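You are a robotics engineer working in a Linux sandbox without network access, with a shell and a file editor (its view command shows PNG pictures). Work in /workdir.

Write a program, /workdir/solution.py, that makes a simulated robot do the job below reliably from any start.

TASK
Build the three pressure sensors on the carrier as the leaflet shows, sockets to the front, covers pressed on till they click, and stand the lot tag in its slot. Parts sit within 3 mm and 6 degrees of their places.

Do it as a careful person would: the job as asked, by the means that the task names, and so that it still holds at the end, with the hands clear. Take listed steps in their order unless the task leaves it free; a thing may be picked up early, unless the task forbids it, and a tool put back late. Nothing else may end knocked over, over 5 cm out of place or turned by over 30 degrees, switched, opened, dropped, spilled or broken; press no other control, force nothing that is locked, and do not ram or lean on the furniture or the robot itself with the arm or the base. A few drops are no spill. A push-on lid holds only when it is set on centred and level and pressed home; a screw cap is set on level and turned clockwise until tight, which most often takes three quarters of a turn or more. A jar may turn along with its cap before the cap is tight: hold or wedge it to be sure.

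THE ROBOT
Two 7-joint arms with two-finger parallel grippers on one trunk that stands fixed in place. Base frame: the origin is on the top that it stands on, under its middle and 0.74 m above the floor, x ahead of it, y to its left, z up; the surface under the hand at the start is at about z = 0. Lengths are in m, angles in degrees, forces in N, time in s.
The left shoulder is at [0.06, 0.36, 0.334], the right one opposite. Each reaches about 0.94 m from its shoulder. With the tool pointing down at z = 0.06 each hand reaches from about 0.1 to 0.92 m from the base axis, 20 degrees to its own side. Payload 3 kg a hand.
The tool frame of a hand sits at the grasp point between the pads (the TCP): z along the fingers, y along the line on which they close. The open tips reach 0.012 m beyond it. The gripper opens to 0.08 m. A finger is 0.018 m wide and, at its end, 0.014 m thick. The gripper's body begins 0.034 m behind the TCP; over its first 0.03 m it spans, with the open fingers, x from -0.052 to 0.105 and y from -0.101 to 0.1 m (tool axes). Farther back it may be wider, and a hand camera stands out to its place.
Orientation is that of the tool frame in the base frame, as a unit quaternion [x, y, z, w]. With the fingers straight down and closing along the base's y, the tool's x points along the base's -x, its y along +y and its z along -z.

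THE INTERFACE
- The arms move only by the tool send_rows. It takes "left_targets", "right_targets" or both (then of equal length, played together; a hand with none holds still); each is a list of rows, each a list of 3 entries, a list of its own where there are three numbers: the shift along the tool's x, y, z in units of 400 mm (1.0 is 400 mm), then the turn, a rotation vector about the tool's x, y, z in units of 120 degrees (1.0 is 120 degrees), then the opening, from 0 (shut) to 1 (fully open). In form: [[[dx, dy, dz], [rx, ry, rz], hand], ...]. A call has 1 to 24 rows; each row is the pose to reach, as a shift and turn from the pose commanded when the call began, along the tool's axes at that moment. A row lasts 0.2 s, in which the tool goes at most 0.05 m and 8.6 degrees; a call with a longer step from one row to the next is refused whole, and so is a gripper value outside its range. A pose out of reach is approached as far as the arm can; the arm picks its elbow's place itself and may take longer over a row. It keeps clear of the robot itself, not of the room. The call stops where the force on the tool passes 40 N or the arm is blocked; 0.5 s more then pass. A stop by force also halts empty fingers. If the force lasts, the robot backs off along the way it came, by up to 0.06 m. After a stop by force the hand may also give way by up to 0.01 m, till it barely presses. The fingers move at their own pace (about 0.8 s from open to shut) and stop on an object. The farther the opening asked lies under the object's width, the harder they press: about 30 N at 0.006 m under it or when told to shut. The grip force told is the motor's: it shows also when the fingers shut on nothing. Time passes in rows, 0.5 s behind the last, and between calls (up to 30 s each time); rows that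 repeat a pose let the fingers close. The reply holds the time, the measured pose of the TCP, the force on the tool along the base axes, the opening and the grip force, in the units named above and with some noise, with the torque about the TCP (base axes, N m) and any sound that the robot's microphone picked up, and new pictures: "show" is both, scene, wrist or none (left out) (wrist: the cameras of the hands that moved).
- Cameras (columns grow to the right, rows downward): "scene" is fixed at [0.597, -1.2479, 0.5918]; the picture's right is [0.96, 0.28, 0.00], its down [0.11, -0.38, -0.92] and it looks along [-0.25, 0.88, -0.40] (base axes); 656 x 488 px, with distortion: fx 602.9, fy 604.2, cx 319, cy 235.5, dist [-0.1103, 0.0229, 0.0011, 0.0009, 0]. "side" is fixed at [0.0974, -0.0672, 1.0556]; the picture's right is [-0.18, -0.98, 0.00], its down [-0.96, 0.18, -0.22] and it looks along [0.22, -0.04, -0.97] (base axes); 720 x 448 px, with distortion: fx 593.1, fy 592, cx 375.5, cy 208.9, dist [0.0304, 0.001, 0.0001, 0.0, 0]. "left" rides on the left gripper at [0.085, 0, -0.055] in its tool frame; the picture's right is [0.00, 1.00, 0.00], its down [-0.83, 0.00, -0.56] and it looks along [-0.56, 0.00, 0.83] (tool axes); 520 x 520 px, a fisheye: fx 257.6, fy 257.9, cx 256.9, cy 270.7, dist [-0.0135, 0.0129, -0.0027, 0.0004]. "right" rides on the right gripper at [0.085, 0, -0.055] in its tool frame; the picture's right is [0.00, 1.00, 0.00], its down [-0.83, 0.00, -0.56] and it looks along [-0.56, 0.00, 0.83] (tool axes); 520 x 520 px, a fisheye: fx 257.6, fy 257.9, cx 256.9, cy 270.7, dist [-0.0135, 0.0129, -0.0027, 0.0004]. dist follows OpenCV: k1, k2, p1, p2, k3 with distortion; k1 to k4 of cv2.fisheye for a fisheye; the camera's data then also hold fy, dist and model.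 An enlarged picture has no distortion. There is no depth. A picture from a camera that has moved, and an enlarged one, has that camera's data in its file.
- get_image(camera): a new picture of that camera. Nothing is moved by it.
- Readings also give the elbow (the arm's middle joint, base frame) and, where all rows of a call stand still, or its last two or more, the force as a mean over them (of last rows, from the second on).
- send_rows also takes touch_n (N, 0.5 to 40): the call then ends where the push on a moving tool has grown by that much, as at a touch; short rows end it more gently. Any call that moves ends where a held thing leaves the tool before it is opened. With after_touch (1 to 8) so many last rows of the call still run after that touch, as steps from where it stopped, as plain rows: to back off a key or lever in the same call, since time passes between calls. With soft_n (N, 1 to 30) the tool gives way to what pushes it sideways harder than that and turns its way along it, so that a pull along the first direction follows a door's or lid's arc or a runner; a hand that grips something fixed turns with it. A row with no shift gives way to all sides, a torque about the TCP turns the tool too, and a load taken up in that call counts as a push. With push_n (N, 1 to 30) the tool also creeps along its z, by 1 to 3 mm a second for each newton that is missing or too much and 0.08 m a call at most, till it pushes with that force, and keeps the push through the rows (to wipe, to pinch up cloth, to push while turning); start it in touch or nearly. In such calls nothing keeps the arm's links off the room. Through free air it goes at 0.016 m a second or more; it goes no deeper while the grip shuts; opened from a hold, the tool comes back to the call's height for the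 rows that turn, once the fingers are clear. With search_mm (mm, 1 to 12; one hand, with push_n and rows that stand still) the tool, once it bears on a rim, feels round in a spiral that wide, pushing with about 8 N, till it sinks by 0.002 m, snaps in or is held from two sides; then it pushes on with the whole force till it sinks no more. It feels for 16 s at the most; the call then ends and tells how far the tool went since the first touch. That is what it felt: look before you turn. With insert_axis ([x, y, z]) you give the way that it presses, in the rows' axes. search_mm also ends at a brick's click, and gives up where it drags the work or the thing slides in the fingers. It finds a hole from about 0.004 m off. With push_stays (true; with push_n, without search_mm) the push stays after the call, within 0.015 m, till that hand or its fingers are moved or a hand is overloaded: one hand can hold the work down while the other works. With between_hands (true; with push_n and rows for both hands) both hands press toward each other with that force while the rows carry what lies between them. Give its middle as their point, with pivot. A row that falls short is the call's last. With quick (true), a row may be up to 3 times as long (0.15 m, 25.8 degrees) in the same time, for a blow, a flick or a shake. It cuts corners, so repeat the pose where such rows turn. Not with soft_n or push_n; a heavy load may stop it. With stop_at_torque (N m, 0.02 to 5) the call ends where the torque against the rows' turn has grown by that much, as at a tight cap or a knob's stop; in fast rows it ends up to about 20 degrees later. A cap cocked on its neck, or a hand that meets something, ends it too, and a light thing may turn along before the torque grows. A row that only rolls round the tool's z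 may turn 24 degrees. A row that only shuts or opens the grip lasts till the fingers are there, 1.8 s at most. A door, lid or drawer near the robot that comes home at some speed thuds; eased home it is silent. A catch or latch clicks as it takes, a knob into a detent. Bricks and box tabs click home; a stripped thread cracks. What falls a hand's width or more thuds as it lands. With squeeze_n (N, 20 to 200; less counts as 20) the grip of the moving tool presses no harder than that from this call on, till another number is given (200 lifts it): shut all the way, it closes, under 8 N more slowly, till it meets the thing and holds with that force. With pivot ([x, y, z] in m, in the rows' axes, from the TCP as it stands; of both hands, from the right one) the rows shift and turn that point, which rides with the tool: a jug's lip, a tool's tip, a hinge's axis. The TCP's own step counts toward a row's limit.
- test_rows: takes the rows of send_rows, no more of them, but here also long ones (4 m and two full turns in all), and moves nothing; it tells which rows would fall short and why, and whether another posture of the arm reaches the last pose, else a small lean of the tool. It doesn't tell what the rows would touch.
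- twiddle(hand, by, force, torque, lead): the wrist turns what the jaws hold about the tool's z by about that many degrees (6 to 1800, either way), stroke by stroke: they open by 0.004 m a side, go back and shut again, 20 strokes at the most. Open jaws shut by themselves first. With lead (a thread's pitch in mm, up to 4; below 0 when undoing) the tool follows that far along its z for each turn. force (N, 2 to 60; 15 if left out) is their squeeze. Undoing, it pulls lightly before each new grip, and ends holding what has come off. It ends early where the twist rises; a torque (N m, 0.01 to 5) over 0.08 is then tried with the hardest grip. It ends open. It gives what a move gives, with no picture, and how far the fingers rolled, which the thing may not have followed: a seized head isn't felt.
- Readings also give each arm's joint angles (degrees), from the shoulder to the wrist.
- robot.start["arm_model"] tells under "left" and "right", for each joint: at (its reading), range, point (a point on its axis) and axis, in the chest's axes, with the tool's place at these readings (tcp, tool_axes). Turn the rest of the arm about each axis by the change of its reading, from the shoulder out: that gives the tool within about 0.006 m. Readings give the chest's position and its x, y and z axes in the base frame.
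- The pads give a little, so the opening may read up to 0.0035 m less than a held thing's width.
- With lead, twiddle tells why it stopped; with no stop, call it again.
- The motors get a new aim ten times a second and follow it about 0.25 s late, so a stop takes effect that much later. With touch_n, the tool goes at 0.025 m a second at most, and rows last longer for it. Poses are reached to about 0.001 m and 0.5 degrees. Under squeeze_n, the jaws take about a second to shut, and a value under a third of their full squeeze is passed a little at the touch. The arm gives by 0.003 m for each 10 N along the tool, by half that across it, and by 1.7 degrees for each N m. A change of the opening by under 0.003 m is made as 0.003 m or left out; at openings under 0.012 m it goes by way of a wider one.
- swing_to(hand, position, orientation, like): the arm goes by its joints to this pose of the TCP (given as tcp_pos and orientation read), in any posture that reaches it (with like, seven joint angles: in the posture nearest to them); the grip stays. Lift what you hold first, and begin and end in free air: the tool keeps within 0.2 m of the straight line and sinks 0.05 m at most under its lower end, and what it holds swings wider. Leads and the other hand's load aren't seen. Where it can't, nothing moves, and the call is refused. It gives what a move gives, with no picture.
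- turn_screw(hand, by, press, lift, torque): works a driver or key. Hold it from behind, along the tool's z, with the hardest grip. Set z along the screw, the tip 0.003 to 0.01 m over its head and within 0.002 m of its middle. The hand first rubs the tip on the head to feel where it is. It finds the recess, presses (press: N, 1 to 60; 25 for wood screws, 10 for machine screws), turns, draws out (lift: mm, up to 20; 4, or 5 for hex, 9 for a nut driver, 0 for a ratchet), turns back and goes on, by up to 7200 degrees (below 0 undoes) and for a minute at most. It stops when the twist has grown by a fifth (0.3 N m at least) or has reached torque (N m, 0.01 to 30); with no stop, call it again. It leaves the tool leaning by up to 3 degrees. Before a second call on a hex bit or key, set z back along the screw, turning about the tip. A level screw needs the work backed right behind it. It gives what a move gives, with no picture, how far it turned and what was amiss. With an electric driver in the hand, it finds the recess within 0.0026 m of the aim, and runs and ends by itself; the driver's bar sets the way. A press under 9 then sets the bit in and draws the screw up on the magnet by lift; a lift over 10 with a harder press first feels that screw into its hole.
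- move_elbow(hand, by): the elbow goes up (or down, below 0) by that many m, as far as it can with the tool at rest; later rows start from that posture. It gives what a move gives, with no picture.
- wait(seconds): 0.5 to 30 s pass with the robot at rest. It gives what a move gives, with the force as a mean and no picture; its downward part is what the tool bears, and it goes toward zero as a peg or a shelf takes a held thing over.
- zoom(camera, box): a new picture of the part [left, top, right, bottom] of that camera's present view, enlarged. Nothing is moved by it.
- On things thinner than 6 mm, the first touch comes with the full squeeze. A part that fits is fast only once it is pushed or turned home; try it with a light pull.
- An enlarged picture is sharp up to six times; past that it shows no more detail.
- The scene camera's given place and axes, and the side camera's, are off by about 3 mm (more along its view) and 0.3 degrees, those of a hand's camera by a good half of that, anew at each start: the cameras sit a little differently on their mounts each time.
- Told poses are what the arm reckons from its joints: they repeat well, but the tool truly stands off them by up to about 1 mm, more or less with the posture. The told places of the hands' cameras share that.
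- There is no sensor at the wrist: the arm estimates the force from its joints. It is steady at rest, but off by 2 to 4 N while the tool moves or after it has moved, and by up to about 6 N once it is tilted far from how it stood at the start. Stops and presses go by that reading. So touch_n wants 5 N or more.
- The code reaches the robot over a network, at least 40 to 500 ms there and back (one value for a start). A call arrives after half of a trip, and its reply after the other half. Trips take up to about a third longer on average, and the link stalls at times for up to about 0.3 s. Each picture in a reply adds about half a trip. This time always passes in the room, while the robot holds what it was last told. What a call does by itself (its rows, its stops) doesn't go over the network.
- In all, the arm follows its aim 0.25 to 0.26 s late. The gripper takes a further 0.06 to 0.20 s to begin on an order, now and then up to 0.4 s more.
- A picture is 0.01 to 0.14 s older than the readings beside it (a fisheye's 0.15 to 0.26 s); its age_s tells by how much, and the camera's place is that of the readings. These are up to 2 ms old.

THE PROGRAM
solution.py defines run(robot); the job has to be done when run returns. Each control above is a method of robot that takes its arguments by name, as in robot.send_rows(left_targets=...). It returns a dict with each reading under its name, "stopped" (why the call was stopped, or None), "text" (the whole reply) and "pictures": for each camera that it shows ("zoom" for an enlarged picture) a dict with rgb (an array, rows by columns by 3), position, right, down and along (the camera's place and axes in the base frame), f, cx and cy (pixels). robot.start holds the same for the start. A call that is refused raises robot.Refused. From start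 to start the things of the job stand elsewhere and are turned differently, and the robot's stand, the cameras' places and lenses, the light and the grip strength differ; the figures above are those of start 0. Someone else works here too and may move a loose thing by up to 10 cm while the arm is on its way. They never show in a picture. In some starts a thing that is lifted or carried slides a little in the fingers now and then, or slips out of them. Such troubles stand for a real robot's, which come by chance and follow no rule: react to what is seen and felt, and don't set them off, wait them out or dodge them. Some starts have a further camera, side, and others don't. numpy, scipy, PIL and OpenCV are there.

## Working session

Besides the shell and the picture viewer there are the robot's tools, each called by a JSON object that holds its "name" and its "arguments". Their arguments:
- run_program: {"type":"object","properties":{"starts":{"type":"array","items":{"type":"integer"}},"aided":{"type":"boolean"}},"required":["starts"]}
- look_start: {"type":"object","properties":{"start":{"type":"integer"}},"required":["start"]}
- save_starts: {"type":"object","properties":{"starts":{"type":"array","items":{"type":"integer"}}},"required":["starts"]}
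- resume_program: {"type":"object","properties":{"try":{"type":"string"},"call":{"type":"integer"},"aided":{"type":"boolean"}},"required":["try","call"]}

Start 0 reads:
time: 0.0
left_tcp_pos: [0.6186, -0.0401, 0.3418]
left_orientation: [0.0, 1.0, 0.0, 0.001]
left_wrist_force: [0.0, 0.0, 0.0]
left_ft_torque: [0.0, 0.0, 0.0]
left_gripper_width: 0.0802
left_grasp_force: 0.0
left_joint angles: [31.3, 24.9, 5.4, 82.7, -2.4, 72.4, 36.9]
left_elbow: [0.2329, 0.245, 0.586]
right_tcp_pos: [0.3285, -0.4794, 0.3346]
right_orientation: [0.0, 1.0, 0.0, 0.0]
right_wrist_force: [0.0, 0.0, 0.0]
right_ft_torque: [0.0, 0.0, 0.0]
right_gripper_width: 0.0802
right_grasp_force: 0.1
right_joint angles: [-21.6, -48.5, -2.1, 159.9, -1.7, 68.6, -22.4]
right_elbow: [-0.1101, -0.2961, 0.6051]
chest position: [-0.0001, 0.0002, 0.3339]
chest axes: [[1.0, 0.0, 0.0], [0.0, 1.0, 0.0], [0.0, 0.0, 1.0]]
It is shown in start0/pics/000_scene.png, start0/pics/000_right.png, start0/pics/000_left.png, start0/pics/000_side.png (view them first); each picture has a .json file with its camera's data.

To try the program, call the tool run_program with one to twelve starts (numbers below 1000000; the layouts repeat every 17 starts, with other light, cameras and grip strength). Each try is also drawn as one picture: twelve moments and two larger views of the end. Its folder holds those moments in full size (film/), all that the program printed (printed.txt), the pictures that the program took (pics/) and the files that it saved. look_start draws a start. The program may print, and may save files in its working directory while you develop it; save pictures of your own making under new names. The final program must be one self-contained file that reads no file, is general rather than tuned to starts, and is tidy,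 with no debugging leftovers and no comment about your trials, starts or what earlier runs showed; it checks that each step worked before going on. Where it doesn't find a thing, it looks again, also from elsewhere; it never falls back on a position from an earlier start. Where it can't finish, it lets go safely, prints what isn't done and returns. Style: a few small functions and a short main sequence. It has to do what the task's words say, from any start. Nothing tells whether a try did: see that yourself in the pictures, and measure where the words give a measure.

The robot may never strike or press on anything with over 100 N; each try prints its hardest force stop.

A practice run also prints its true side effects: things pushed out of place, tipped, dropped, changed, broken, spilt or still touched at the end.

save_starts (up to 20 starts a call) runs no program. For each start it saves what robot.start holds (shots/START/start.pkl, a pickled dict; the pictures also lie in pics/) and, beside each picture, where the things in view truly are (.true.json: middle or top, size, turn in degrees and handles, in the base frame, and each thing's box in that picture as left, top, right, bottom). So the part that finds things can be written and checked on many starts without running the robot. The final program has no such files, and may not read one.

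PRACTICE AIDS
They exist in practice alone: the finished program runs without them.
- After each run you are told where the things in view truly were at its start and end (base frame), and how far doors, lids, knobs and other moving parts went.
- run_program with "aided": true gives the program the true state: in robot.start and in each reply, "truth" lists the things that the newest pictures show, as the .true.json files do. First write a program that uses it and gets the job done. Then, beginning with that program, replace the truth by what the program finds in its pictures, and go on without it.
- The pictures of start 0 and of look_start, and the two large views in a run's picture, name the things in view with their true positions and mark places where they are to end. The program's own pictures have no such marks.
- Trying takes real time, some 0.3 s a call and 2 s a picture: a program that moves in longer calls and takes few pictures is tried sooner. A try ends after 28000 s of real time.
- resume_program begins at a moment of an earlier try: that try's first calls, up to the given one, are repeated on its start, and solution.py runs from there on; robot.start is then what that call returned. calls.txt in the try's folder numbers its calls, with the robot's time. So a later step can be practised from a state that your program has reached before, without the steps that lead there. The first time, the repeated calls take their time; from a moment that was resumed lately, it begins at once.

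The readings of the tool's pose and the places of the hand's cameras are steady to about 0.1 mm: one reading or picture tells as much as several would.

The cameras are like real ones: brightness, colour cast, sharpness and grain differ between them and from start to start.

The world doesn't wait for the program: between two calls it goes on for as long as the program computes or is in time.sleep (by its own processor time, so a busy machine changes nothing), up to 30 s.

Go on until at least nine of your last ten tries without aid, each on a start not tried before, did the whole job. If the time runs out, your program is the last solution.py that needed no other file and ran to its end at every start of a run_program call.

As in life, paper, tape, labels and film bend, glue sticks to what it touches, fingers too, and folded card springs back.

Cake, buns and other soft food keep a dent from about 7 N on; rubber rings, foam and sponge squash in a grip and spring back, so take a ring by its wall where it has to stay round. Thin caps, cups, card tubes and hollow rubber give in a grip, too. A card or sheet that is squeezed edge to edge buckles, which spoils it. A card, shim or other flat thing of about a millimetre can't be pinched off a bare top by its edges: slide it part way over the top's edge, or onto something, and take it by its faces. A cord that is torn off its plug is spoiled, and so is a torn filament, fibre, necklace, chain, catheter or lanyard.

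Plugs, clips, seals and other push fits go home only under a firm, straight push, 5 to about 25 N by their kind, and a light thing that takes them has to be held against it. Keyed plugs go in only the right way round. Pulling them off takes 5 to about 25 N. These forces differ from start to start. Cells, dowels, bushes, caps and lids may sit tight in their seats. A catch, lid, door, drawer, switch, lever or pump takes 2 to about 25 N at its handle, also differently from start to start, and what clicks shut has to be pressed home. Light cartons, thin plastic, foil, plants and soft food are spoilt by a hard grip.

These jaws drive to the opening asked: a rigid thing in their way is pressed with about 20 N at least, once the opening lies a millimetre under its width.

```bash
cd /workdir; ls -laR . | head -60; cat start0/pics/*.json; nproc; free -g
```

```text
.:
total 16
drwxr-xr-x  4 agent agent 4096 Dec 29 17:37 .
drwxr-xr-x 22 root  root  4096 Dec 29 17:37 ..
drwxr-xr-x  2 agent agent 4096 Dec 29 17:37 pics
drwxr-xr-x  3 agent agent 4096 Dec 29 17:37 start0

./pics:
total 8
drwxr-xr-x 2 agent agent 4096 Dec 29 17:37 .
drwxr-xr-x 4 agent agent 4096 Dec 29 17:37 ..

./start0:
total 12
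drwxr-xr-x 3 agent agent 4096 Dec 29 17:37 .
drwxr-xr-x 4 agent agent 4096 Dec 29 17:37 ..
drwxr-xr-x 2 agent agent 4096 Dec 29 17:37 pics

./start0/pics:
total 1732
drwxr-xr-x 2 agent agent   4096 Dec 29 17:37 .
drwxr-xr-x 3 agent agent   4096 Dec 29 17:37 ..
-rw-r--r-- 1 agent agent    274 Jan  1  1970 000_left.json
-rw-r--r-- 1 agent agent 433920 Jan  1  1970 000_left.png
-rw-r--r-- 1 agent agent    271 Jan  1  1970 000_right.json
-rw-r--r-- 1 agent agent 367259 Jan  1  1970 000_right.png
-rw-r--r-- 1 agent agent    273 Jan  1  1970 000_scene.json
-rw-r--r-- 1 agent agent 524214 Jan  1  1970 000_scene.png
-rw-r--r-- 1 agent agent    273 Jan  1  1970 000_side.json
-rw-r--r-- 1 agent agent 421577 Jan  1  1970 000_side.png
{"position": [0.5333, -0.0409, 0.3968], "right": [0.0017, 1.0, -0.0006], "down": [0.8261, -0.001, 0.5635], "along": [0.5635, -0.0014, -0.8261], "f": 257.6, "cx": 256.9, "cy": 270.7, "fy": 257.9, "dist": [-0.0135, 0.0129, -0.0027, 0.0004], "model": "fisheye", "age_s": 0.225}{"position": [0.2437, -0.48, 0.3904], "right": [0.001, 1.0, 0.0001], "down": [0.8268, -0.0009, 0.5626], "along": [0.5626, -0.0005, -0.8268], "f": 257.6, "cx": 256.9, "cy": 270.7, "fy": 257.9, "dist": [-0.0135, 0.0129, -0.0027, 0.0004], "model": "fisheye", "age_s": 0.197}{"position": [0.597, -1.2479, 0.5918], "right": [0.9613, 0.2756, 0.0], "down": [0.1102, -0.3846, -0.9165], "along": [-0.2525, 0.881, -0.4001], "f": 602.9, "cx": 319.0, "cy": 235.5, "fy": 604.2, "dist": [-0.1103, 0.0229, 0.0011, 0.0009, 0], "model": "radial", "age_s": 0.05}{"position": [0.0974, -0.0672, 1.0556], "right": [-0.1802, -0.9836, 0.0], "down": [-0.9587, 0.1756, -0.2236], "along": [0.2199, -0.0403, -0.9747], "f": 593.1, "cx": 375.5, "cy": 208.9, "fy": 592.0, "dist": [0.0304, 0.001, 0.0001, 0.0, 0], "model": "radial",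 "age_s": 0.034}2
               total        used        free      shared  buff/cache   available
Mem:               3           0           3           0           0           3
Swap:              0           0           0
```

View /workdir/start0/pics/000_scene.png

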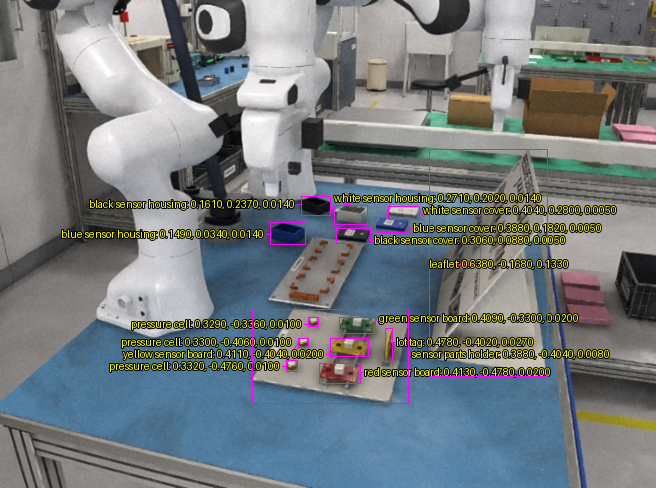

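View /workdir/start0/pics/000_right.png

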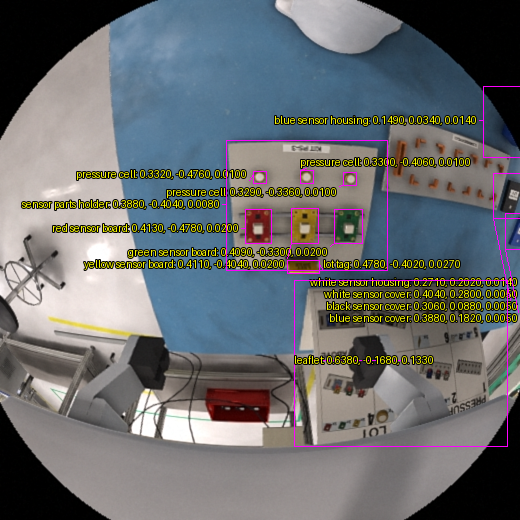

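View /workdir/start0/pics/000_left.png

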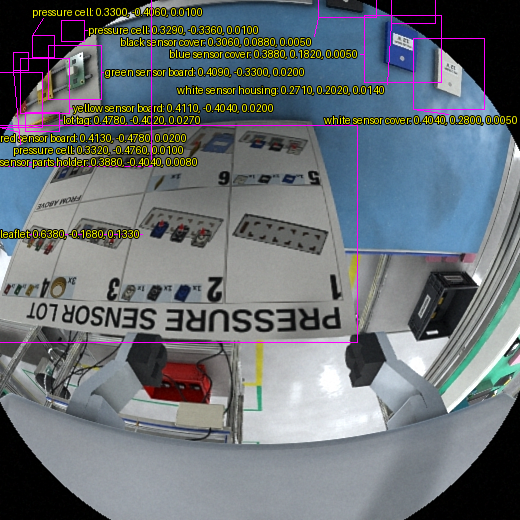

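View /workdir/start0/pics/000_side.png

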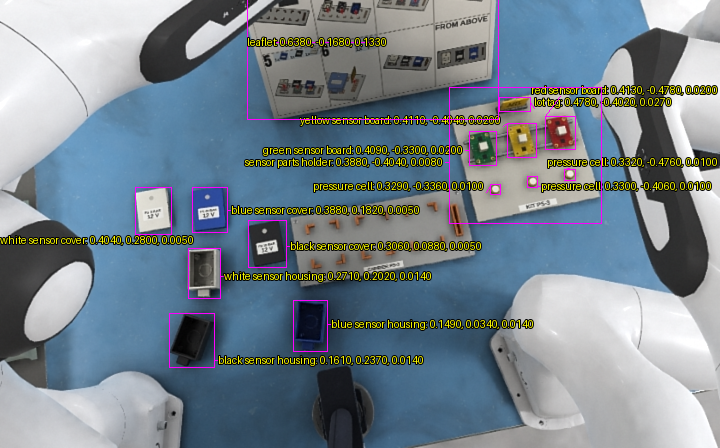

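{"name": "save_starts", "arguments": {"starts": [0,1,2,3,4,5,6,7,8,9,10,11,12,13,14,15,16]}}

```text
shots/0: start.pkl, pics/000_scene.true.json, pics/000_right.true.json, pics/000_left.true.json, pics/000_side.true.json
shots/1: start.pkl, pics/000_scene.true.json, pics/000_right.true.json, pics/000_left.true.json, pics/000_side.true.json
shots/2: start.pkl, pics/000_scene.true.json, pics/000_right.true.json, pics/000_left.true.json, pics/000_side.true.json
shots/3: start.pkl, pics/000_scene.true.json, pics/000_right.true.json, pics/000_left.true.json, pics/000_side.true.json
shots/4: start.pkl, pics/000_scene.true.json, pics/000_right.true.json, pics/000_left.true.json, pics/000_side.true.json
shots/5: start.pkl, pics/000_scene.true.json, pics/000_right.true.json, pics/000_left.true.json, pics/000_side.true.json
shots/6: start.pkl, pics/000_scene.true.json, pics/000_right.true.json, pics/000_left.true.json, pics/000_side.true.json
shots/7: start.pkl, pics/000_scene.true.json, pics/000_right.true.json, pics/000_left.true.json, pics/000_side.true.json
shots/8: start.pkl, pics/000_scene.true.json, pics/000_right.true.json, pics/000_left.true.json, pics/000_side.true.json
shots/9: start.pkl, pics/000_scene.true.json, pics/000_right.true.json, pics/000_left.true.json, pics/000_side.true.json
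shots/10: start.pkl, pics/000_scene.true.json, pics/000_right.true.json, pics/000_left.true.json, pics/000_side.true.json
shots/11: start.pkl, pics/000_scene.true.json, pics/000_right.true.json, pics/000_left.true.json, pics/000_side.true.json
shots/12: start.pkl, pics/000_scene.true.json, pics/000_right.true.json, pics/000_left.true.json, pics/000_side.true.json
shots/13: start.pkl, pics/000_scene.true.json, pics/000_right.true.json, pics/000_left.true.json, pics/000_side.true.json
shots/14: start.pkl, pics/000_scene.true.json, pics/000_right.true.json, pics/000_left.true.json, pics/000_side.true.json
shots/15: start.pkl, pics/000_scene.true.json, pics/000_right.true.json, pics/000_left.true.json, pics/000_side.true.json
shots/16: start.pkl, pics/000_scene.true.json, pics/000_right.true.json, pics/000_left.true.json, pics/000_side.true.json
```

```bash
cd /workdir; ls -R shots/0; cat shots/0/pics/000_side.true.json; echo; python3 -c "
import pickle
s=pickle.load(open('shots/0/start.pkl','rb'))
for k,v in s.items():
    if k=='pictures':
        for c,p in v.items(): print(c,{a:(b.shape if a=='rgb' else b) for a,b in p.items()})
    else: print(k,':',v)
"; python3 -V; pip list 2>/dev/null
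```

```text
shots/0:
pics
start.pkl

shots/0/pics:
000_left.json
000_left.png
000_left.true.json
000_right.json
000_right.png
000_right.true.json
000_scene.json
000_scene.png
000_scene.true.json
000_side.json
000_side.png
000_side.true.json
{"time_s": 0.0, "things": [{"name": "lot tag", "centre": [0.478, -0.402, 0.027], "size": [0.05, 0.003, 0.042], "yaw": -89.0, "tilt": 0, "foot_top_z": [0.006, 0.048], "box": [499, 97, 530, 111]}, {"name": "white sensor housing", "centre": [0.271, 0.202, 0.014], "size": [0.048, 0.082, 0.028], "yaw": -97.0, "tilt": 0, "foot_top_z": [0.0, 0.028], "box": [188, 248, 220, 298]}, {"name": "pressure cell", "centre": [0.329, -0.336, 0.01], "size": [0.018, 0.018, 0.009], "yaw": -89.0, "tilt": 0, "foot_top_z": [0.006, 0.015], "box": [490, 184, 500, 194]}, {"name": "red sensor board", "centre": [0.413, -0.478, 0.02], "size": [0.039, 0.059, 0.014], "yaw": -89.0, "tilt": 0, "foot_top_z": [0.013, 0.027], "box": [545, 116, 575, 149]}, {"name": "black sensor housing", "centre": [0.161, 0.237, 0.014], "size": [0.048, 0.082, 0.028], "yaw": -118.0, "tilt": 0, "foot_top_z": [0.0, 0.028], "box": [169, 313, 214, 367]}, {"name": "pressure cell", "centre": [0.33, -0.406, 0.01], "size": [0.018, 0.018, 0.009], "yaw": -89.0, "tilt": 0, "foot_top_z": [0.006, 0.015], "box": [527, 176, 537, 187]}, {"name": "green sensor board", "centre": [0.409, -0.33, 0.02], "size": [0.039, 0.059, 0.014], "yaw": -89.0, "tilt": 0, "foot_top_z": [0.013, 0.027], "box": [469, 131, 496, 165]}, {"name": "blue sensor housing", "centre": [0.149, 0.034, 0.014], "size": [0.048, 0.082, 0.028], "yaw": -105.0, "tilt": 0, "foot_top_z": [0.0, 0.028], "box": [293, 300, 327, 351]}, {"name": "pressure cell", "centre": [0.332, -0.476, 0.01], "size": [0.018, 0.018, 0.009], "yaw": -89.0, "tilt": 0, "foot_top_z":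 [0.006, 0.015], "box": [564, 169, 575, 180]}, {"name": "yellow sensor board", "centre": [0.411, -0.404, 0.02], "size": [0.039, 0.059, 0.014], "yaw": -89.0, "tilt": 0, "foot_top_z": [0.013, 0.027], "box": [507, 123, 536, 157]}, {"name": "white sensor cover", "centre": [0.404, 0.28, 0.005], "size": [0.055, 0.075, 0.01], "yaw": -90.0, "tilt": 0, "foot_top_z": [0.0, 0.01], "box": [135, 187, 171, 234]}, {"name": "black sensor cover", "centre": [0.306, 0.088, 0.005], "size": [0.055, 0.075, 0.01], "yaw": -89.0, "tilt": 0, "foot_top_z": [0.0, 0.01], "box": [248, 220, 286, 267]}, {"name": "blue sensor cover", "centre": [0.388, 0.182, 0.005], "size": [0.055, 0.075, 0.01], "yaw": -92.0, "tilt": 0, "foot_top_z": [0.0, 0.01], "box": [192, 187, 227, 232]}, {"name": "leaflet", "centre": [0.638, -0.168, 0.133], "size": [0.42, 0.193, 0.265], "yaw": -89.0, "tilt": 0, "foot_top_z": [0.0, 0.265], "box": [247, -31, 498, 119]}, {"name": "sensor parts holder", "centre": [0.388, -0.404, 0.008], "size": [0.23, 0.22, 0.016], "yaw": -89.0, "tilt": 0, "foot_top_z": [0.0, 0.016], "box": [449, 87, 601, 223]}]}
stopped : None
text : time: 0.0
left_tcp_pos: [0.6186, -0.0401, 0.3418]
left_orientation: [0.0, 1.0, 0.0, 0.001]
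left_wrist_force: [0.0, 0.0, 0.0]
left_ft_torque: [0.0, 0.0, 0.0]
left_gripper_width: 0.0802
left_grasp_force: 0.0
left_joint angles: [31.3, 24.9, 5.4, 82.7, -2.4, 72.4, 36.9]
left_elbow: [0.2329, 0.245, 0.586]
right_tcp_pos: [0.3285, -0.4794, 0.3346]
right_orientation: [0.0, 1.0, 0.0, 0.0]
right_wrist_force: [0.0, 0.0, 0.0]
right_ft_torque: [0.0, 0.0, 0.0]
right_gripper_width: 0.0802
right_grasp_force: 0.1
right_joint angles: [-21.6, -48.5, -2.1, 159.9, -1.7, 68.6, -22.4]
right_elbow: [-0.1101, -0.2961, 0.6051]
chest position: [-0.0001, 0.0002, 0.3339]
chest axes: [[1.0, 0.0, 0.0], [0.0, 1.0, 0.0], [0.0, 0.0, 1.0]]
time : 0.0
left_tcp_pos : [0.6186, -0.0401, 0.3418]
left_orientation : [0.0, 1.0, 0.0, 0.001]
left_wrist_force : [0.0, 0.0, 0.0]
left_ft_torque : [0.0, 0.0, 0.0]
left_gripper_width : 0.0802
left_grasp_force : 0.0
left_joint angles : [31.3, 24.9, 5.4, 82.7, -2.4, 72.4, 36.9]
left_elbow : [0.2329, 0.245, 0.586]
right_tcp_pos : [0.3285, -0.4794, 0.3346]
right_orientation : [0.0, 1.0, 0.0, 0.0]
right_wrist_force : [0.0, 0.0, 0.0]
right_ft_torque : [0.0, 0.0, 0.0]
right_gripper_width : 0.0802
right_grasp_force : 0.1
right_joint angles : [-21.6, -48.5, -2.1, 159.9, -1.7, 68.6, -22.4]
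right_elbow : [-0.1101, -0.2961, 0.6051]
chest position : [-0.0001, 0.0002, 0.3339]
chest axes : [[1.0, 0.0, 0.0], [0.0, 1.0, 0.0], [0.0, 0.0, 1.0]]
scene {'position': array([ 0.597 , -1.2479,  0.5918]), 'right': array([0.9613, 0.2756, 0.    ]), 'down': array([ 0.1102, -0.3846, -0.9165]), 'along': array([-0.2525,  0.881 , -0.4001]), 'f': 602.9, 'cx': 319.0, 'cy': 235.5, 'fy': 604.2, 'dist': array([-0.1103,  0.0229,  0.0011,  0.0009,  0.    ]), 'model': 'radial', 'age_s': 0.05, 'rgb': (488, 656, 3)}
right {'position': array([ 0.2437, -0.48  ,  0.3904]), 'right': array([1.e-03, 1.e+00, 1.e-04]), 'down': array([ 0.8268, -0.0009,  0.5626]), 'along': array([ 5.626e-01, -5.000e-04, -8.268e-01]), 'f': 257.6, 'cx': 256.9, 'cy': 270.7, 'fy': 257.9, 'dist': array([-0.0135,  0.0129, -0.0027,  0.0004]), 'model': 'fisheye', 'age_s': 0.197, 'rgb': (520, 520, 3)}
left {'position': array([ 0.5333, -0.0409,  0.3968]), 'right': array([ 1.7e-03,  1.0e+00, -6.0e-04]), 'down': array([ 0.8261, -0.001 ,  0.5635]), 'along': array([ 0.5635, -0.0014, -0.8261]), 'f': 257.6, 'cx': 256.9, 'cy': 270.7, 'fy': 257.9, 'dist': array([-0.0135,  0.0129, -0.0027,  0.0004]), 'model': 'fisheye', 'age_s': 0.225, 'rgb': (520, 520, 3)}
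side {'position': array([ 0.0974, -0.0672,  1.0556]), 'right': array([-0.1802, -0.9836,  0.    ]), 'down': array([-0.9587,  0.1756, -0.2236]), 'along': array([ 0.2199, -0.0403, -0.9747]), 'f': 593.1, 'cx': 375.5, 'cy': 208.9, 'fy': 592.0, 'dist': array([0.0304, 0.001 , 0.0001, 0.    , 0.    ]), 'model': 'radial', 'age_s': 0.034, 'rgb': (448, 720, 3)}
arm_model : {'left': {'at': [31.33, 24.95, 5.4, 82.69, -2.39, 72.4, 36.92], 'range': [[-164.0, 164.0], [-99.0, 99.0], [-164.0, 164.0], [6.0, 174.0], [-164.0, 164.0], [-33.0, 179.0], [-209.0, 119.0]], 'point': [[0.06, 0.36, 0.0], [0.06, 0.36, 0.0], [0.1739, 0.2907, 0.2865], [0.2334, 0.2454, 0.2519], [0.548, 0.0131, 0.2148], [0.548, 0.0131, 0.2148], [0.6184, -0.0399, 0.1079]], 'axis': [[0.0, 0.0, -1.0], [0.5199, 0.8542, 0.0], [-0.3603, 0.2193, -0.9067], [0.5905, 0.8061, -0.0397], [-0.7621, 0.5731, 0.3012], [0.6011, 0.7992, 0.0], [-0.001, 0.0008, 1.0]], 'slides': [False, False, False, False, False, False, False], 'tcp': [0.6185, -0.04, 0.0079], 'tool_axes': [[-1.0, 0.0004, -0.001], [0.0004, 1.0, -0.0008], [0.001, -0.0008, -1.0]]}, 'right': {'at': [-21.64, -48.49, -2.11, 159.92, -1.71, 68.56, -22.43], 'range': [[-164.0, 164.0], [-99.0, 99.0], [-164.0, 164.0], [6.0, 174.0], [-164.0, 164.0], [-33.0, 179.0], [-209.0, 119.0]], 'point': [[0.06, -0.36, 0.0], [0.06, -0.36, 0.0], [-0.16, -0.2727, 0.2095], [-0.1103, -0.2957, 0.2712], [0.2471, -0.4458, 0.2076], [0.2471, -0.4458, 0.2076], [0.3284, -0.4793, 0.1006]], 'axis': [[0.0, 0.0, 1.0], [0.3688, 0.9295, 0.0], [-0.6961, 0.2762, 0.6627], [0.3912, 0.9199, 0.0275], [0.8605, -0.355, -0.3655], [0.3813, 0.9244, -0.0002], [0.0001, -0.0002, -1.0]], 'slides': [False, False, False, False, False, False, False], 'tcp': [0.3284, -0.4794, 0.0006], 'tool_axes': [[-1.0, -0.0003, -0.0001], [-0.0003, 1.0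, -0.0002], [0.0001, -0.0002, -1.0]]}}
Python 3.13.15
```

```bash
cd /workdir; python3 -c "
import pickle,json,glob,numpy as np,cv2,scipy,PIL
print(np.__version__,cv2.__version__,scipy.__version__,PIL.__version__)
for i in range(17):
    s=pickle.load(open(f'shots/{i}/start.pkl','rb'))
    T={}
    for f in glob.glob(f'shots/{i}/pics/*.true.json'):
        for t in json.load(open(f))['things']:
            T[(t['name'],tuple(t['centre']))]=t
    print('---',i,list(s['pictures']),s['left_tcp_pos'],s['right_tcp_pos'],s['chest position'], s['pictures']['scene']['position'],s['pictures'].get('side',{}).get('position'))
    for k in sorted(T): print('   ',k[0],T[k]['centre'],T[k]['size'],T[k]['yaw'],T[k]['tilt'])
" > /tmp/all.txt; head -110 /tmp/all.txt; grep -e --- /tmp/all.txt
```

```text
2.3.5 4.12.0 1.16.1 12.3.0
--- 0 ['scene', 'right', 'left', 'side'] [0.6186, -0.0401, 0.3418] [0.3285, -0.4794, 0.3346] [-0.0001, 0.0002, 0.3339] [ 0.597  -1.2479  0.5918] [ 0.0974 -0.0672  1.0556]
    black sensor cover [0.306, 0.088, 0.005] [0.055, 0.075, 0.01] -89.0 0
    black sensor housing [0.161, 0.237, 0.014] [0.048, 0.082, 0.028] -118.0 0
    blue sensor cover [0.388, 0.182, 0.005] [0.055, 0.075, 0.01] -92.0 0
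    blue sensor housing [0.149, 0.034, 0.014] [0.048, 0.082, 0.028] -105.0 0
    green sensor board [0.409, -0.33, 0.02] [0.039, 0.059, 0.014] -89.0 0
    leaflet [0.638, -0.168, 0.133] [0.42, 0.193, 0.265] -89.0 0
    lot tag [0.478, -0.402, 0.027] [0.05, 0.003, 0.042] -89.0 0
    pressure cell [0.329, -0.336, 0.01] [0.018, 0.018, 0.009] -89.0 0
    pressure cell [0.33, -0.406, 0.01] [0.018, 0.018, 0.009] -89.0 0
    pressure cell [0.332, -0.476, 0.01] [0.018, 0.018, 0.009] -89.0 0
    red sensor board [0.413, -0.478, 0.02] [0.039, 0.059, 0.014] -89.0 0
    sensor parts holder [0.388, -0.404, 0.008] [0.23, 0.22, 0.016] -89.0 0
    white sensor cover [0.404, 0.28, 0.005] [0.055, 0.075, 0.01] -90.0 0
    white sensor housing [0.271, 0.202, 0.014] [0.048, 0.082, 0.028] -97.0 0
    yellow sensor board [0.411, -0.404, 0.02] [0.039, 0.059, 0.014] -89.0 0
--- 1 ['scene', 'right', 'left', 'side'] [0.4844, 0.0235, 0.2512] [0.444, -0.3414, 0.319] [-0.0, -0.0001, 0.334] [0.1299 0.9626 0.4821] [-0.023  -0.189   1.0573]
    black sensor cover [0.375, 0.249, 0.005] [0.055, 0.075, 0.01] -57.0 0
    black sensor housing [0.209, 0.456, 0.014] [0.048, 0.082, 0.028] -56.0 0
    blue sensor cover [0.384, 0.349, 0.005] [0.055, 0.075, 0.01] -87.0 0
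    blue sensor housing [0.193, 0.242, 0.014] [0.048, 0.082, 0.028] -70.0 0
    green sensor board [0.348, -0.199, 0.02] [0.039, 0.059, 0.014] -87.0 0
    leaflet [0.571, 0.155, 0.133] [0.42, 0.193, 0.265] -94.0 0
    lot tag [0.419, -0.268, 0.027] [0.05, 0.003, 0.042] -87.0 0
    pressure cell [0.268, -0.207, 0.01] [0.018, 0.018, 0.009] -87.0 0
    pressure cell [0.272, -0.277, 0.01] [0.018, 0.018, 0.009] -87.0 0
    pressure cell [0.276, -0.347, 0.01] [0.018, 0.018, 0.009] -87.0 0
    red sensor board [0.357, -0.346, 0.02] [0.039, 0.059, 0.014] -87.0 0
    sensor parts holder [0.33, -0.274, 0.008] [0.23, 0.22, 0.016] -87.0 0
    white sensor cover [0.446, 0.443, 0.005] [0.055, 0.075, 0.01] -71.0 0
    white sensor housing [0.271, 0.34, 0.014] [0.048, 0.082, 0.028] -99.0 0
    yellow sensor board [0.353, -0.272, 0.02] [0.039, 0.059, 0.014] -87.0 0
--- 2 ['scene', 'right', 'left', 'side'] [0.5573, -0.0353, 0.3438] [0.3396, -0.5286, 0.3182] [-0.0001, -0.0001, 0.3342] [-0.0999 -0.0038  0.8906] [ 0.0652 -0.7806  0.8508]
    black sensor cover [0.407, 0.154, 0.005] [0.055, 0.075, 0.01] -82.0 0
    black sensor housing [0.212, 0.382, 0.014] [0.048, 0.082, 0.028] -115.0 0
    blue sensor cover [0.4, 0.257, 0.005] [0.055, 0.075, 0.01] -115.0 0
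    blue sensor housing [0.201, 0.206, 0.014] [0.048, 0.082, 0.028] -116.0 0
    green sensor board [0.273, -0.253, 0.02] [0.039, 0.059, 0.014] -89.0 0
    leaflet [0.588, 0.029, 0.133] [0.42, 0.193, 0.265] -88.0 0
    lot tag [0.341, -0.326, 0.027] [0.05, 0.003, 0.042] -89.0 0
    pressure cell [0.192, -0.258, 0.01] [0.018, 0.018, 0.009] -89.0 0
    pressure cell [0.193, -0.328, 0.01] [0.018, 0.018, 0.009] -89.0 0
    pressure cell [0.194, -0.398, 0.01] [0.018, 0.018, 0.009] -89.0 0
    red sensor board [0.275, -0.401, 0.02] [0.039, 0.059, 0.014] -89.0 0
    sensor parts holder [0.251, -0.327, 0.008] [0.23, 0.22, 0.016] -89.0 0
    white sensor cover [0.516, 0.383, 0.005] [0.055, 0.075, 0.01] -94.0 0
    white sensor housing [0.211, 0.295, 0.014] [0.048, 0.082, 0.028] -100.0 0
    yellow sensor board [0.274, -0.327, 0.02] [0.039, 0.059, 0.014] -89.0 0
--- 3 ['scene', 'right', 'left', 'side'] [0.5583, -0.0619, 0.2998] [0.3829, -0.545, 0.3453] [0.0002, 0.0002, 0.334] [-0.0983  0.0029  0.8919] [0.2497 0.7722 0.7372]
    black sensor cover [0.403, 0.184, 0.005] [0.055, 0.075, 0.01] -90.0 0
    black sensor housing [0.26, 0.402, 0.014] [0.048, 0.082, 0.028] -115.0 0
    blue sensor cover [0.483, 0.287, 0.005] [0.055, 0.075, 0.01] -98.0 0
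    blue sensor housing [0.297, 0.223, 0.014] [0.048, 0.082, 0.028] -81.0 0
    green sensor board [0.299, -0.264, 0.02] [0.039, 0.059, 0.014] -72.0 0
    leaflet [0.558, 0.002, 0.133] [0.42, 0.193, 0.265] -90.0 0
    lot tag [0.386, -0.313, 0.027] [0.05, 0.003, 0.042] -72.0 0
    pressure cell [0.223, -0.293, 0.01] [0.018, 0.018, 0.009] -72.0 0
    pressure cell [0.245, -0.36, 0.01] [0.018, 0.018, 0.009] -72.0 0
    pressure cell [0.267, -0.426, 0.01] [0.018, 0.018, 0.009] -72.0 0
    red sensor board [0.345, -0.404, 0.02] [0.039, 0.059, 0.014] -72.0 0
    sensor parts holder [0.3, -0.341, 0.008] [0.23, 0.22, 0.016] -72.0 0
    white sensor cover [0.468, 0.39, 0.005] [0.055, 0.075, 0.01] -93.0 0
    white sensor housing [0.173, 0.252, 0.014] [0.048, 0.082, 0.028] -90.0 0
    yellow sensor board [0.322, -0.334, 0.02] [0.039, 0.059, 0.014] -72.0 0
--- 4 ['scene', 'right', 'left', 'side'] [0.65, -0.0389, 0.2554] [0.3857, -0.4874, 0.263] [-0.0001, 0.0002, 0.3339] [0.5881 0.8465 0.4257] [ 0.0226 -0.2073  1.0479]
    black sensor cover [0.419, 0.163, 0.005] [0.055, 0.075, 0.01] -61.0 0
    black sensor housing [0.256, 0.395, 0.014] [0.048, 0.082, 0.028] -124.0 0
    blue sensor cover [0.402, 0.327, 0.005] [0.055, 0.075, 0.01] -58.0 0
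    blue sensor housing [0.139, 0.119, 0.014] [0.048, 0.082, 0.028] -60.0 0
    green sensor board [0.272, -0.267, 0.02] [0.039, 0.059, 0.014] -86.0 0
    leaflet [0.629, -0.037, 0.133] [0.42, 0.193, 0.265] -93.0 0
    lot tag [0.344, -0.337, 0.027] [0.05, 0.003, 0.042] -86.0 0
    pressure cell [0.192, -0.277, 0.01] [0.018, 0.018, 0.009] -86.0 0
    pressure cell [0.197, -0.347, 0.01] [0.018, 0.018, 0.009] -86.0 0
    pressure cell [0.201, -0.416, 0.01] [0.018, 0.018, 0.009] -86.0 0
    red sensor board [0.282, -0.415, 0.02] [0.039, 0.059, 0.014] -86.0 0
    sensor parts holder [0.254, -0.343, 0.008] [0.23, 0.22, 0.016] -86.0 0
    white sensor cover [0.509, 0.303, 0.005] [0.055, 0.075, 0.01] -70.0 0
    white sensor housing [0.173, 0.226, 0.014] [0.048, 0.082, 0.028] -94.0 0
    yellow sensor board [0.277, -0.341, 0.02] [0.039, 0.059, 0.014] -86.0 0
--- 5 ['scene', 'right', 'left', 'side'] [0.5102, -0.0942, 0.259] [0.4226, -0.4602, 0.2788] [-0.0, -0.0002, 0.3339] [ 0.0272 -0.914   0.555 ] [ 0.3026 -0.0214  1.1057]
    black sensor cover [0.324, 0.109, 0.005] [0.055, 0.075, 0.01] -83.0 0
    black sensor housing [0.282, 0.274, 0.014] [0.048, 0.082, 0.028] -127.0 0
    blue sensor cover [0.384, 0.185, 0.005] [0.055, 0.075, 0.01] -89.0 0
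    blue sensor housing [0.152, 0.001, 0.014] [0.048, 0.082, 0.028] -76.0 0
    green sensor board [0.355, -0.354, 0.02] [0.039, 0.059, 0.014] -70.0 0
    leaflet [0.642, -0.091, 0.133] [0.42, 0.193, 0.265] -89.0 0
    lot tag [0.443, -0.402, 0.027] [0.05, 0.003, 0.042] -70.0 0
    pressure cell [0.28, -0.386, 0.01] [0.018, 0.018, 0.009] -70.0 0
    pressure cell [0.304, -0.451, 0.01] [0.018, 0.018, 0.009] -70.0 0
    pressure cell [0.328, -0.517, 0.01] [0.018, 0.018, 0.009] -70.0 0
    red sensor board [0.405, -0.494, 0.02] [0.039, 0.059, 0.014] -70.0 0
    sensor parts holder [0.359, -0.432, 0.008] [0.23, 0.22, 0.016] -70.0 0
    white sensor cover [0.496, 0.228, 0.005] [0.055, 0.075, 0.01] -77.0 0
    white sensor housing [0.161, 0.21, 0.014] [0.048, 0.082, 0.028] -103.0 0
    yellow sensor board [0.38, -0.424, 0.02] [0.039, 0.059, 0.014] -70.0 0
--- 6 ['scene', 'right', 'left', 'side'] [0.4844, -0.0352, 0.2773] [0.4269, -0.5391, 0.2994] [0.0001, 0.0002, 0.3339] [ 0.2575 -1.0064  0.4277] [ 0.0154 -0.0885  1.1532]
    black sensor cover [0.411, 0.168, 0.005] [0.055, 0.075, 0.01] -116.0 0
    black sensor housing [0.206, 0.42, 0.014] [0.048, 0.082, 0.028] -88.0 0
    blue sensor cover [0.479, 0.306, 0.005] [0.055, 0.075, 0.01] -80.0 0
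    blue sensor housing [0.243, 0.207, 0.014] [0.048, 0.082, 0.028] -101.0 0
    green sensor board [0.299, -0.305, 0.02] [0.039, 0.059, 0.014] -104.0 0
    leaflet [0.574, -0.119, 0.133] [0.42, 0.193, 0.265] -93.0 0
    lot tag [0.347, -0.393, 0.027] [0.05, 0.003, 0.042] -104.0 0
    pressure cell [0.186, -0.426, 0.01] [0.018, 0.018, 0.009] -104.0 0
    pressure cell [0.203, -0.358, 0.01] [0.018, 0.018, 0.009] -104.0 0
    pressure cell [0.219, -0.29, 0.01] [0.018, 0.018, 0.009] -104.0 0
    red sensor board [0.264, -0.449, 0.02] [0.039, 0.059, 0.014] -104.0 0
    sensor parts holder [0.259, -0.371, 0.008] [0.23, 0.22, 0.016] -104.0 0
--- 0 ['scene', 'right', 'left', 'side'] [0.6186, -0.0401, 0.3418] [0.3285, -0.4794, 0.3346] [-0.0001, 0.0002, 0.3339] [ 0.597  -1.2479  0.5918] [ 0.0974 -0.0672  1.0556]
--- 1 ['scene', 'right', 'left', 'side'] [0.4844, 0.0235, 0.2512] [0.444, -0.3414, 0.319] [-0.0, -0.0001, 0.334] [0.1299 0.9626 0.4821] [-0.023  -0.189   1.0573]
--- 2 ['scene', 'right', 'left', 'side'] [0.5573, -0.0353, 0.3438] [0.3396, -0.5286, 0.3182] [-0.0001, -0.0001, 0.3342] [-0.0999 -0.0038  0.8906] [ 0.0652 -0.7806  0.8508]
--- 3 ['scene', 'right', 'left', 'side'] [0.5583, -0.0619, 0.2998] [0.3829, -0.545, 0.3453] [0.0002, 0.0002, 0.334] [-0.0983  0.0029  0.8919] [0.2497 0.7722 0.7372]
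--- 4 ['scene', 'right', 'left', 'side'] [0.65, -0.0389, 0.2554] [0.3857, -0.4874, 0.263] [-0.0001, 0.0002, 0.3339] [0.5881 0.8465 0.4257] [ 0.0226 -0.2073  1.0479]
--- 5 ['scene', 'right', 'left', 'side'] [0.5102, -0.0942, 0.259] [0.4226, -0.4602, 0.2788] [-0.0, -0.0002, 0.3339] [ 0.0272 -0.914   0.555 ] [ 0.3026 -0.0214  1.1057]
--- 6 ['scene', 'right', 'left', 'side'] [0.4844, -0.0352, 0.2773] [0.4269, -0.5391, 0.2994] [0.0001, 0.0002, 0.3339] [ 0.2575 -1.0064  0.4277] [ 0.0154 -0.0885  1.1532]
--- 7 ['scene', 'right', 'left', 'side'] [0.5305, 0.1, 0.3269] [0.4659, -0.4762, 0.3183] [-0.0, -0.0001, 0.3339] [ 0.8736 -0.7098  0.5286] [-0.076  -0.1198  1.1232]
--- 8 ['scene', 'right', 'left', 'side'] [0.5705, 0.0196, 0.2635] [0.4669, -0.483, 0.3071] [0.0, -0.0001, 0.334] [ 0.6505 -0.8947  0.3542] [0.027  1.1256 0.8088]
--- 9 ['scene', 'right', 'left', 'side'] [0.4817, -0.0586, 0.2411] [0.3912, -0.542, 0.281] [-0.0001, 0.0001, 0.3339] [-9.760e-02 -1.000e-04  8.925e-01] [ 0.0532 -0.1044  1.1242]
--- 10 ['scene', 'right', 'left', 'side'] [0.5576, 0.0453, 0.3121] [0.4954, -0.4368, 0.2926] [0.0001, 0.0001, 0.3341] [ 0.5655 -1.2366  0.428 ] [ 0.0384 -0.1916  1.1134]
--- 11 ['scene', 'right', 'left', 'side'] [0.5887, -0.0812, 0.3252] [0.384, -0.3994, 0.3249] [0.0001, 0.0001, 0.3339] [ 0.0288 -0.9229  0.525 ] [ 0.0866 -0.0614  1.1046]
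--- 12 ['scene', 'right', 'left', 'side'] [0.6409, 0.0421, 0.2654] [0.4673, -0.3991, 0.2979] [-0.0, 0.0, 0.334] [ 0.2348 -0.8565  0.3669] [-0.4802 -1.5541  1.4253]
--- 13 ['scene', 'right', 'left', 'side'] [0.5213, 0.0517, 0.3311] [0.4389, -0.5297, 0.3257] [-0.0001, -0.0001, 0.3341] [ 0.1556 -0.995   0.4892] [-0.0066 -0.1244  1.1752]
--- 14 ['scene', 'right', 'left', 'side'] [0.6618, 0.1701, 0.3471] [0.4896, -0.3163, 0.3178] [0.0002, 0.0001, 0.334] [ 0.3499 -0.8483  0.4394] [-0.0068  0.0072  1.0759]
--- 15 ['scene', 'right', 'left', 'side'] [0.5564, 0.0588, 0.2852] [0.5159, -0.4196, 0.3224] [-0.0002, -0.0001, 0.3341] [0.0811 1.033  0.387 ] [-0.0623 -0.102   1.1072]
--- 16 ['scene', 'right', 'left', 'side'] [0.5708, -0.0347, 0.3431] [0.4187, -0.5205, 0.3492] [0.0, 0.0002, 0.3341] [ 0.066  -1.3206  0.5586] [ 0.0625 -0.0676  1.097 ]
```

```bash
cd /workdir; mkdir -p v; python3 -c "
import pickle,numpy as np,cv2
for cam,sh in [('side',(448,720)),('scene',(488,656))]:
  for part in range(3):
    ims=[]
    for i in range(part*6,part*6+6):
        if i>16: ims.append(np.zeros(sh+(3,),np.uint8));continue
        s=pickle.load(open(f'shots/{i}/start.pkl','rb'))
        im=cv2.resize(s['pictures'][cam]['rgb'],sh[::-1]).copy() if cam in s['pictures'] else np.zeros(sh+(3,),np.uint8)
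        cv2.putText(im,str(i),(5,25),0,1,(255,0,0),2)
        ims.append(im)
    cv2.imwrite(f'v/{cam}{part}.png',np.vstack([np.hstack(ims[k:k+2]) for k in (0,2,4)])[...,::-1])
"
```

```text
(no output)
```

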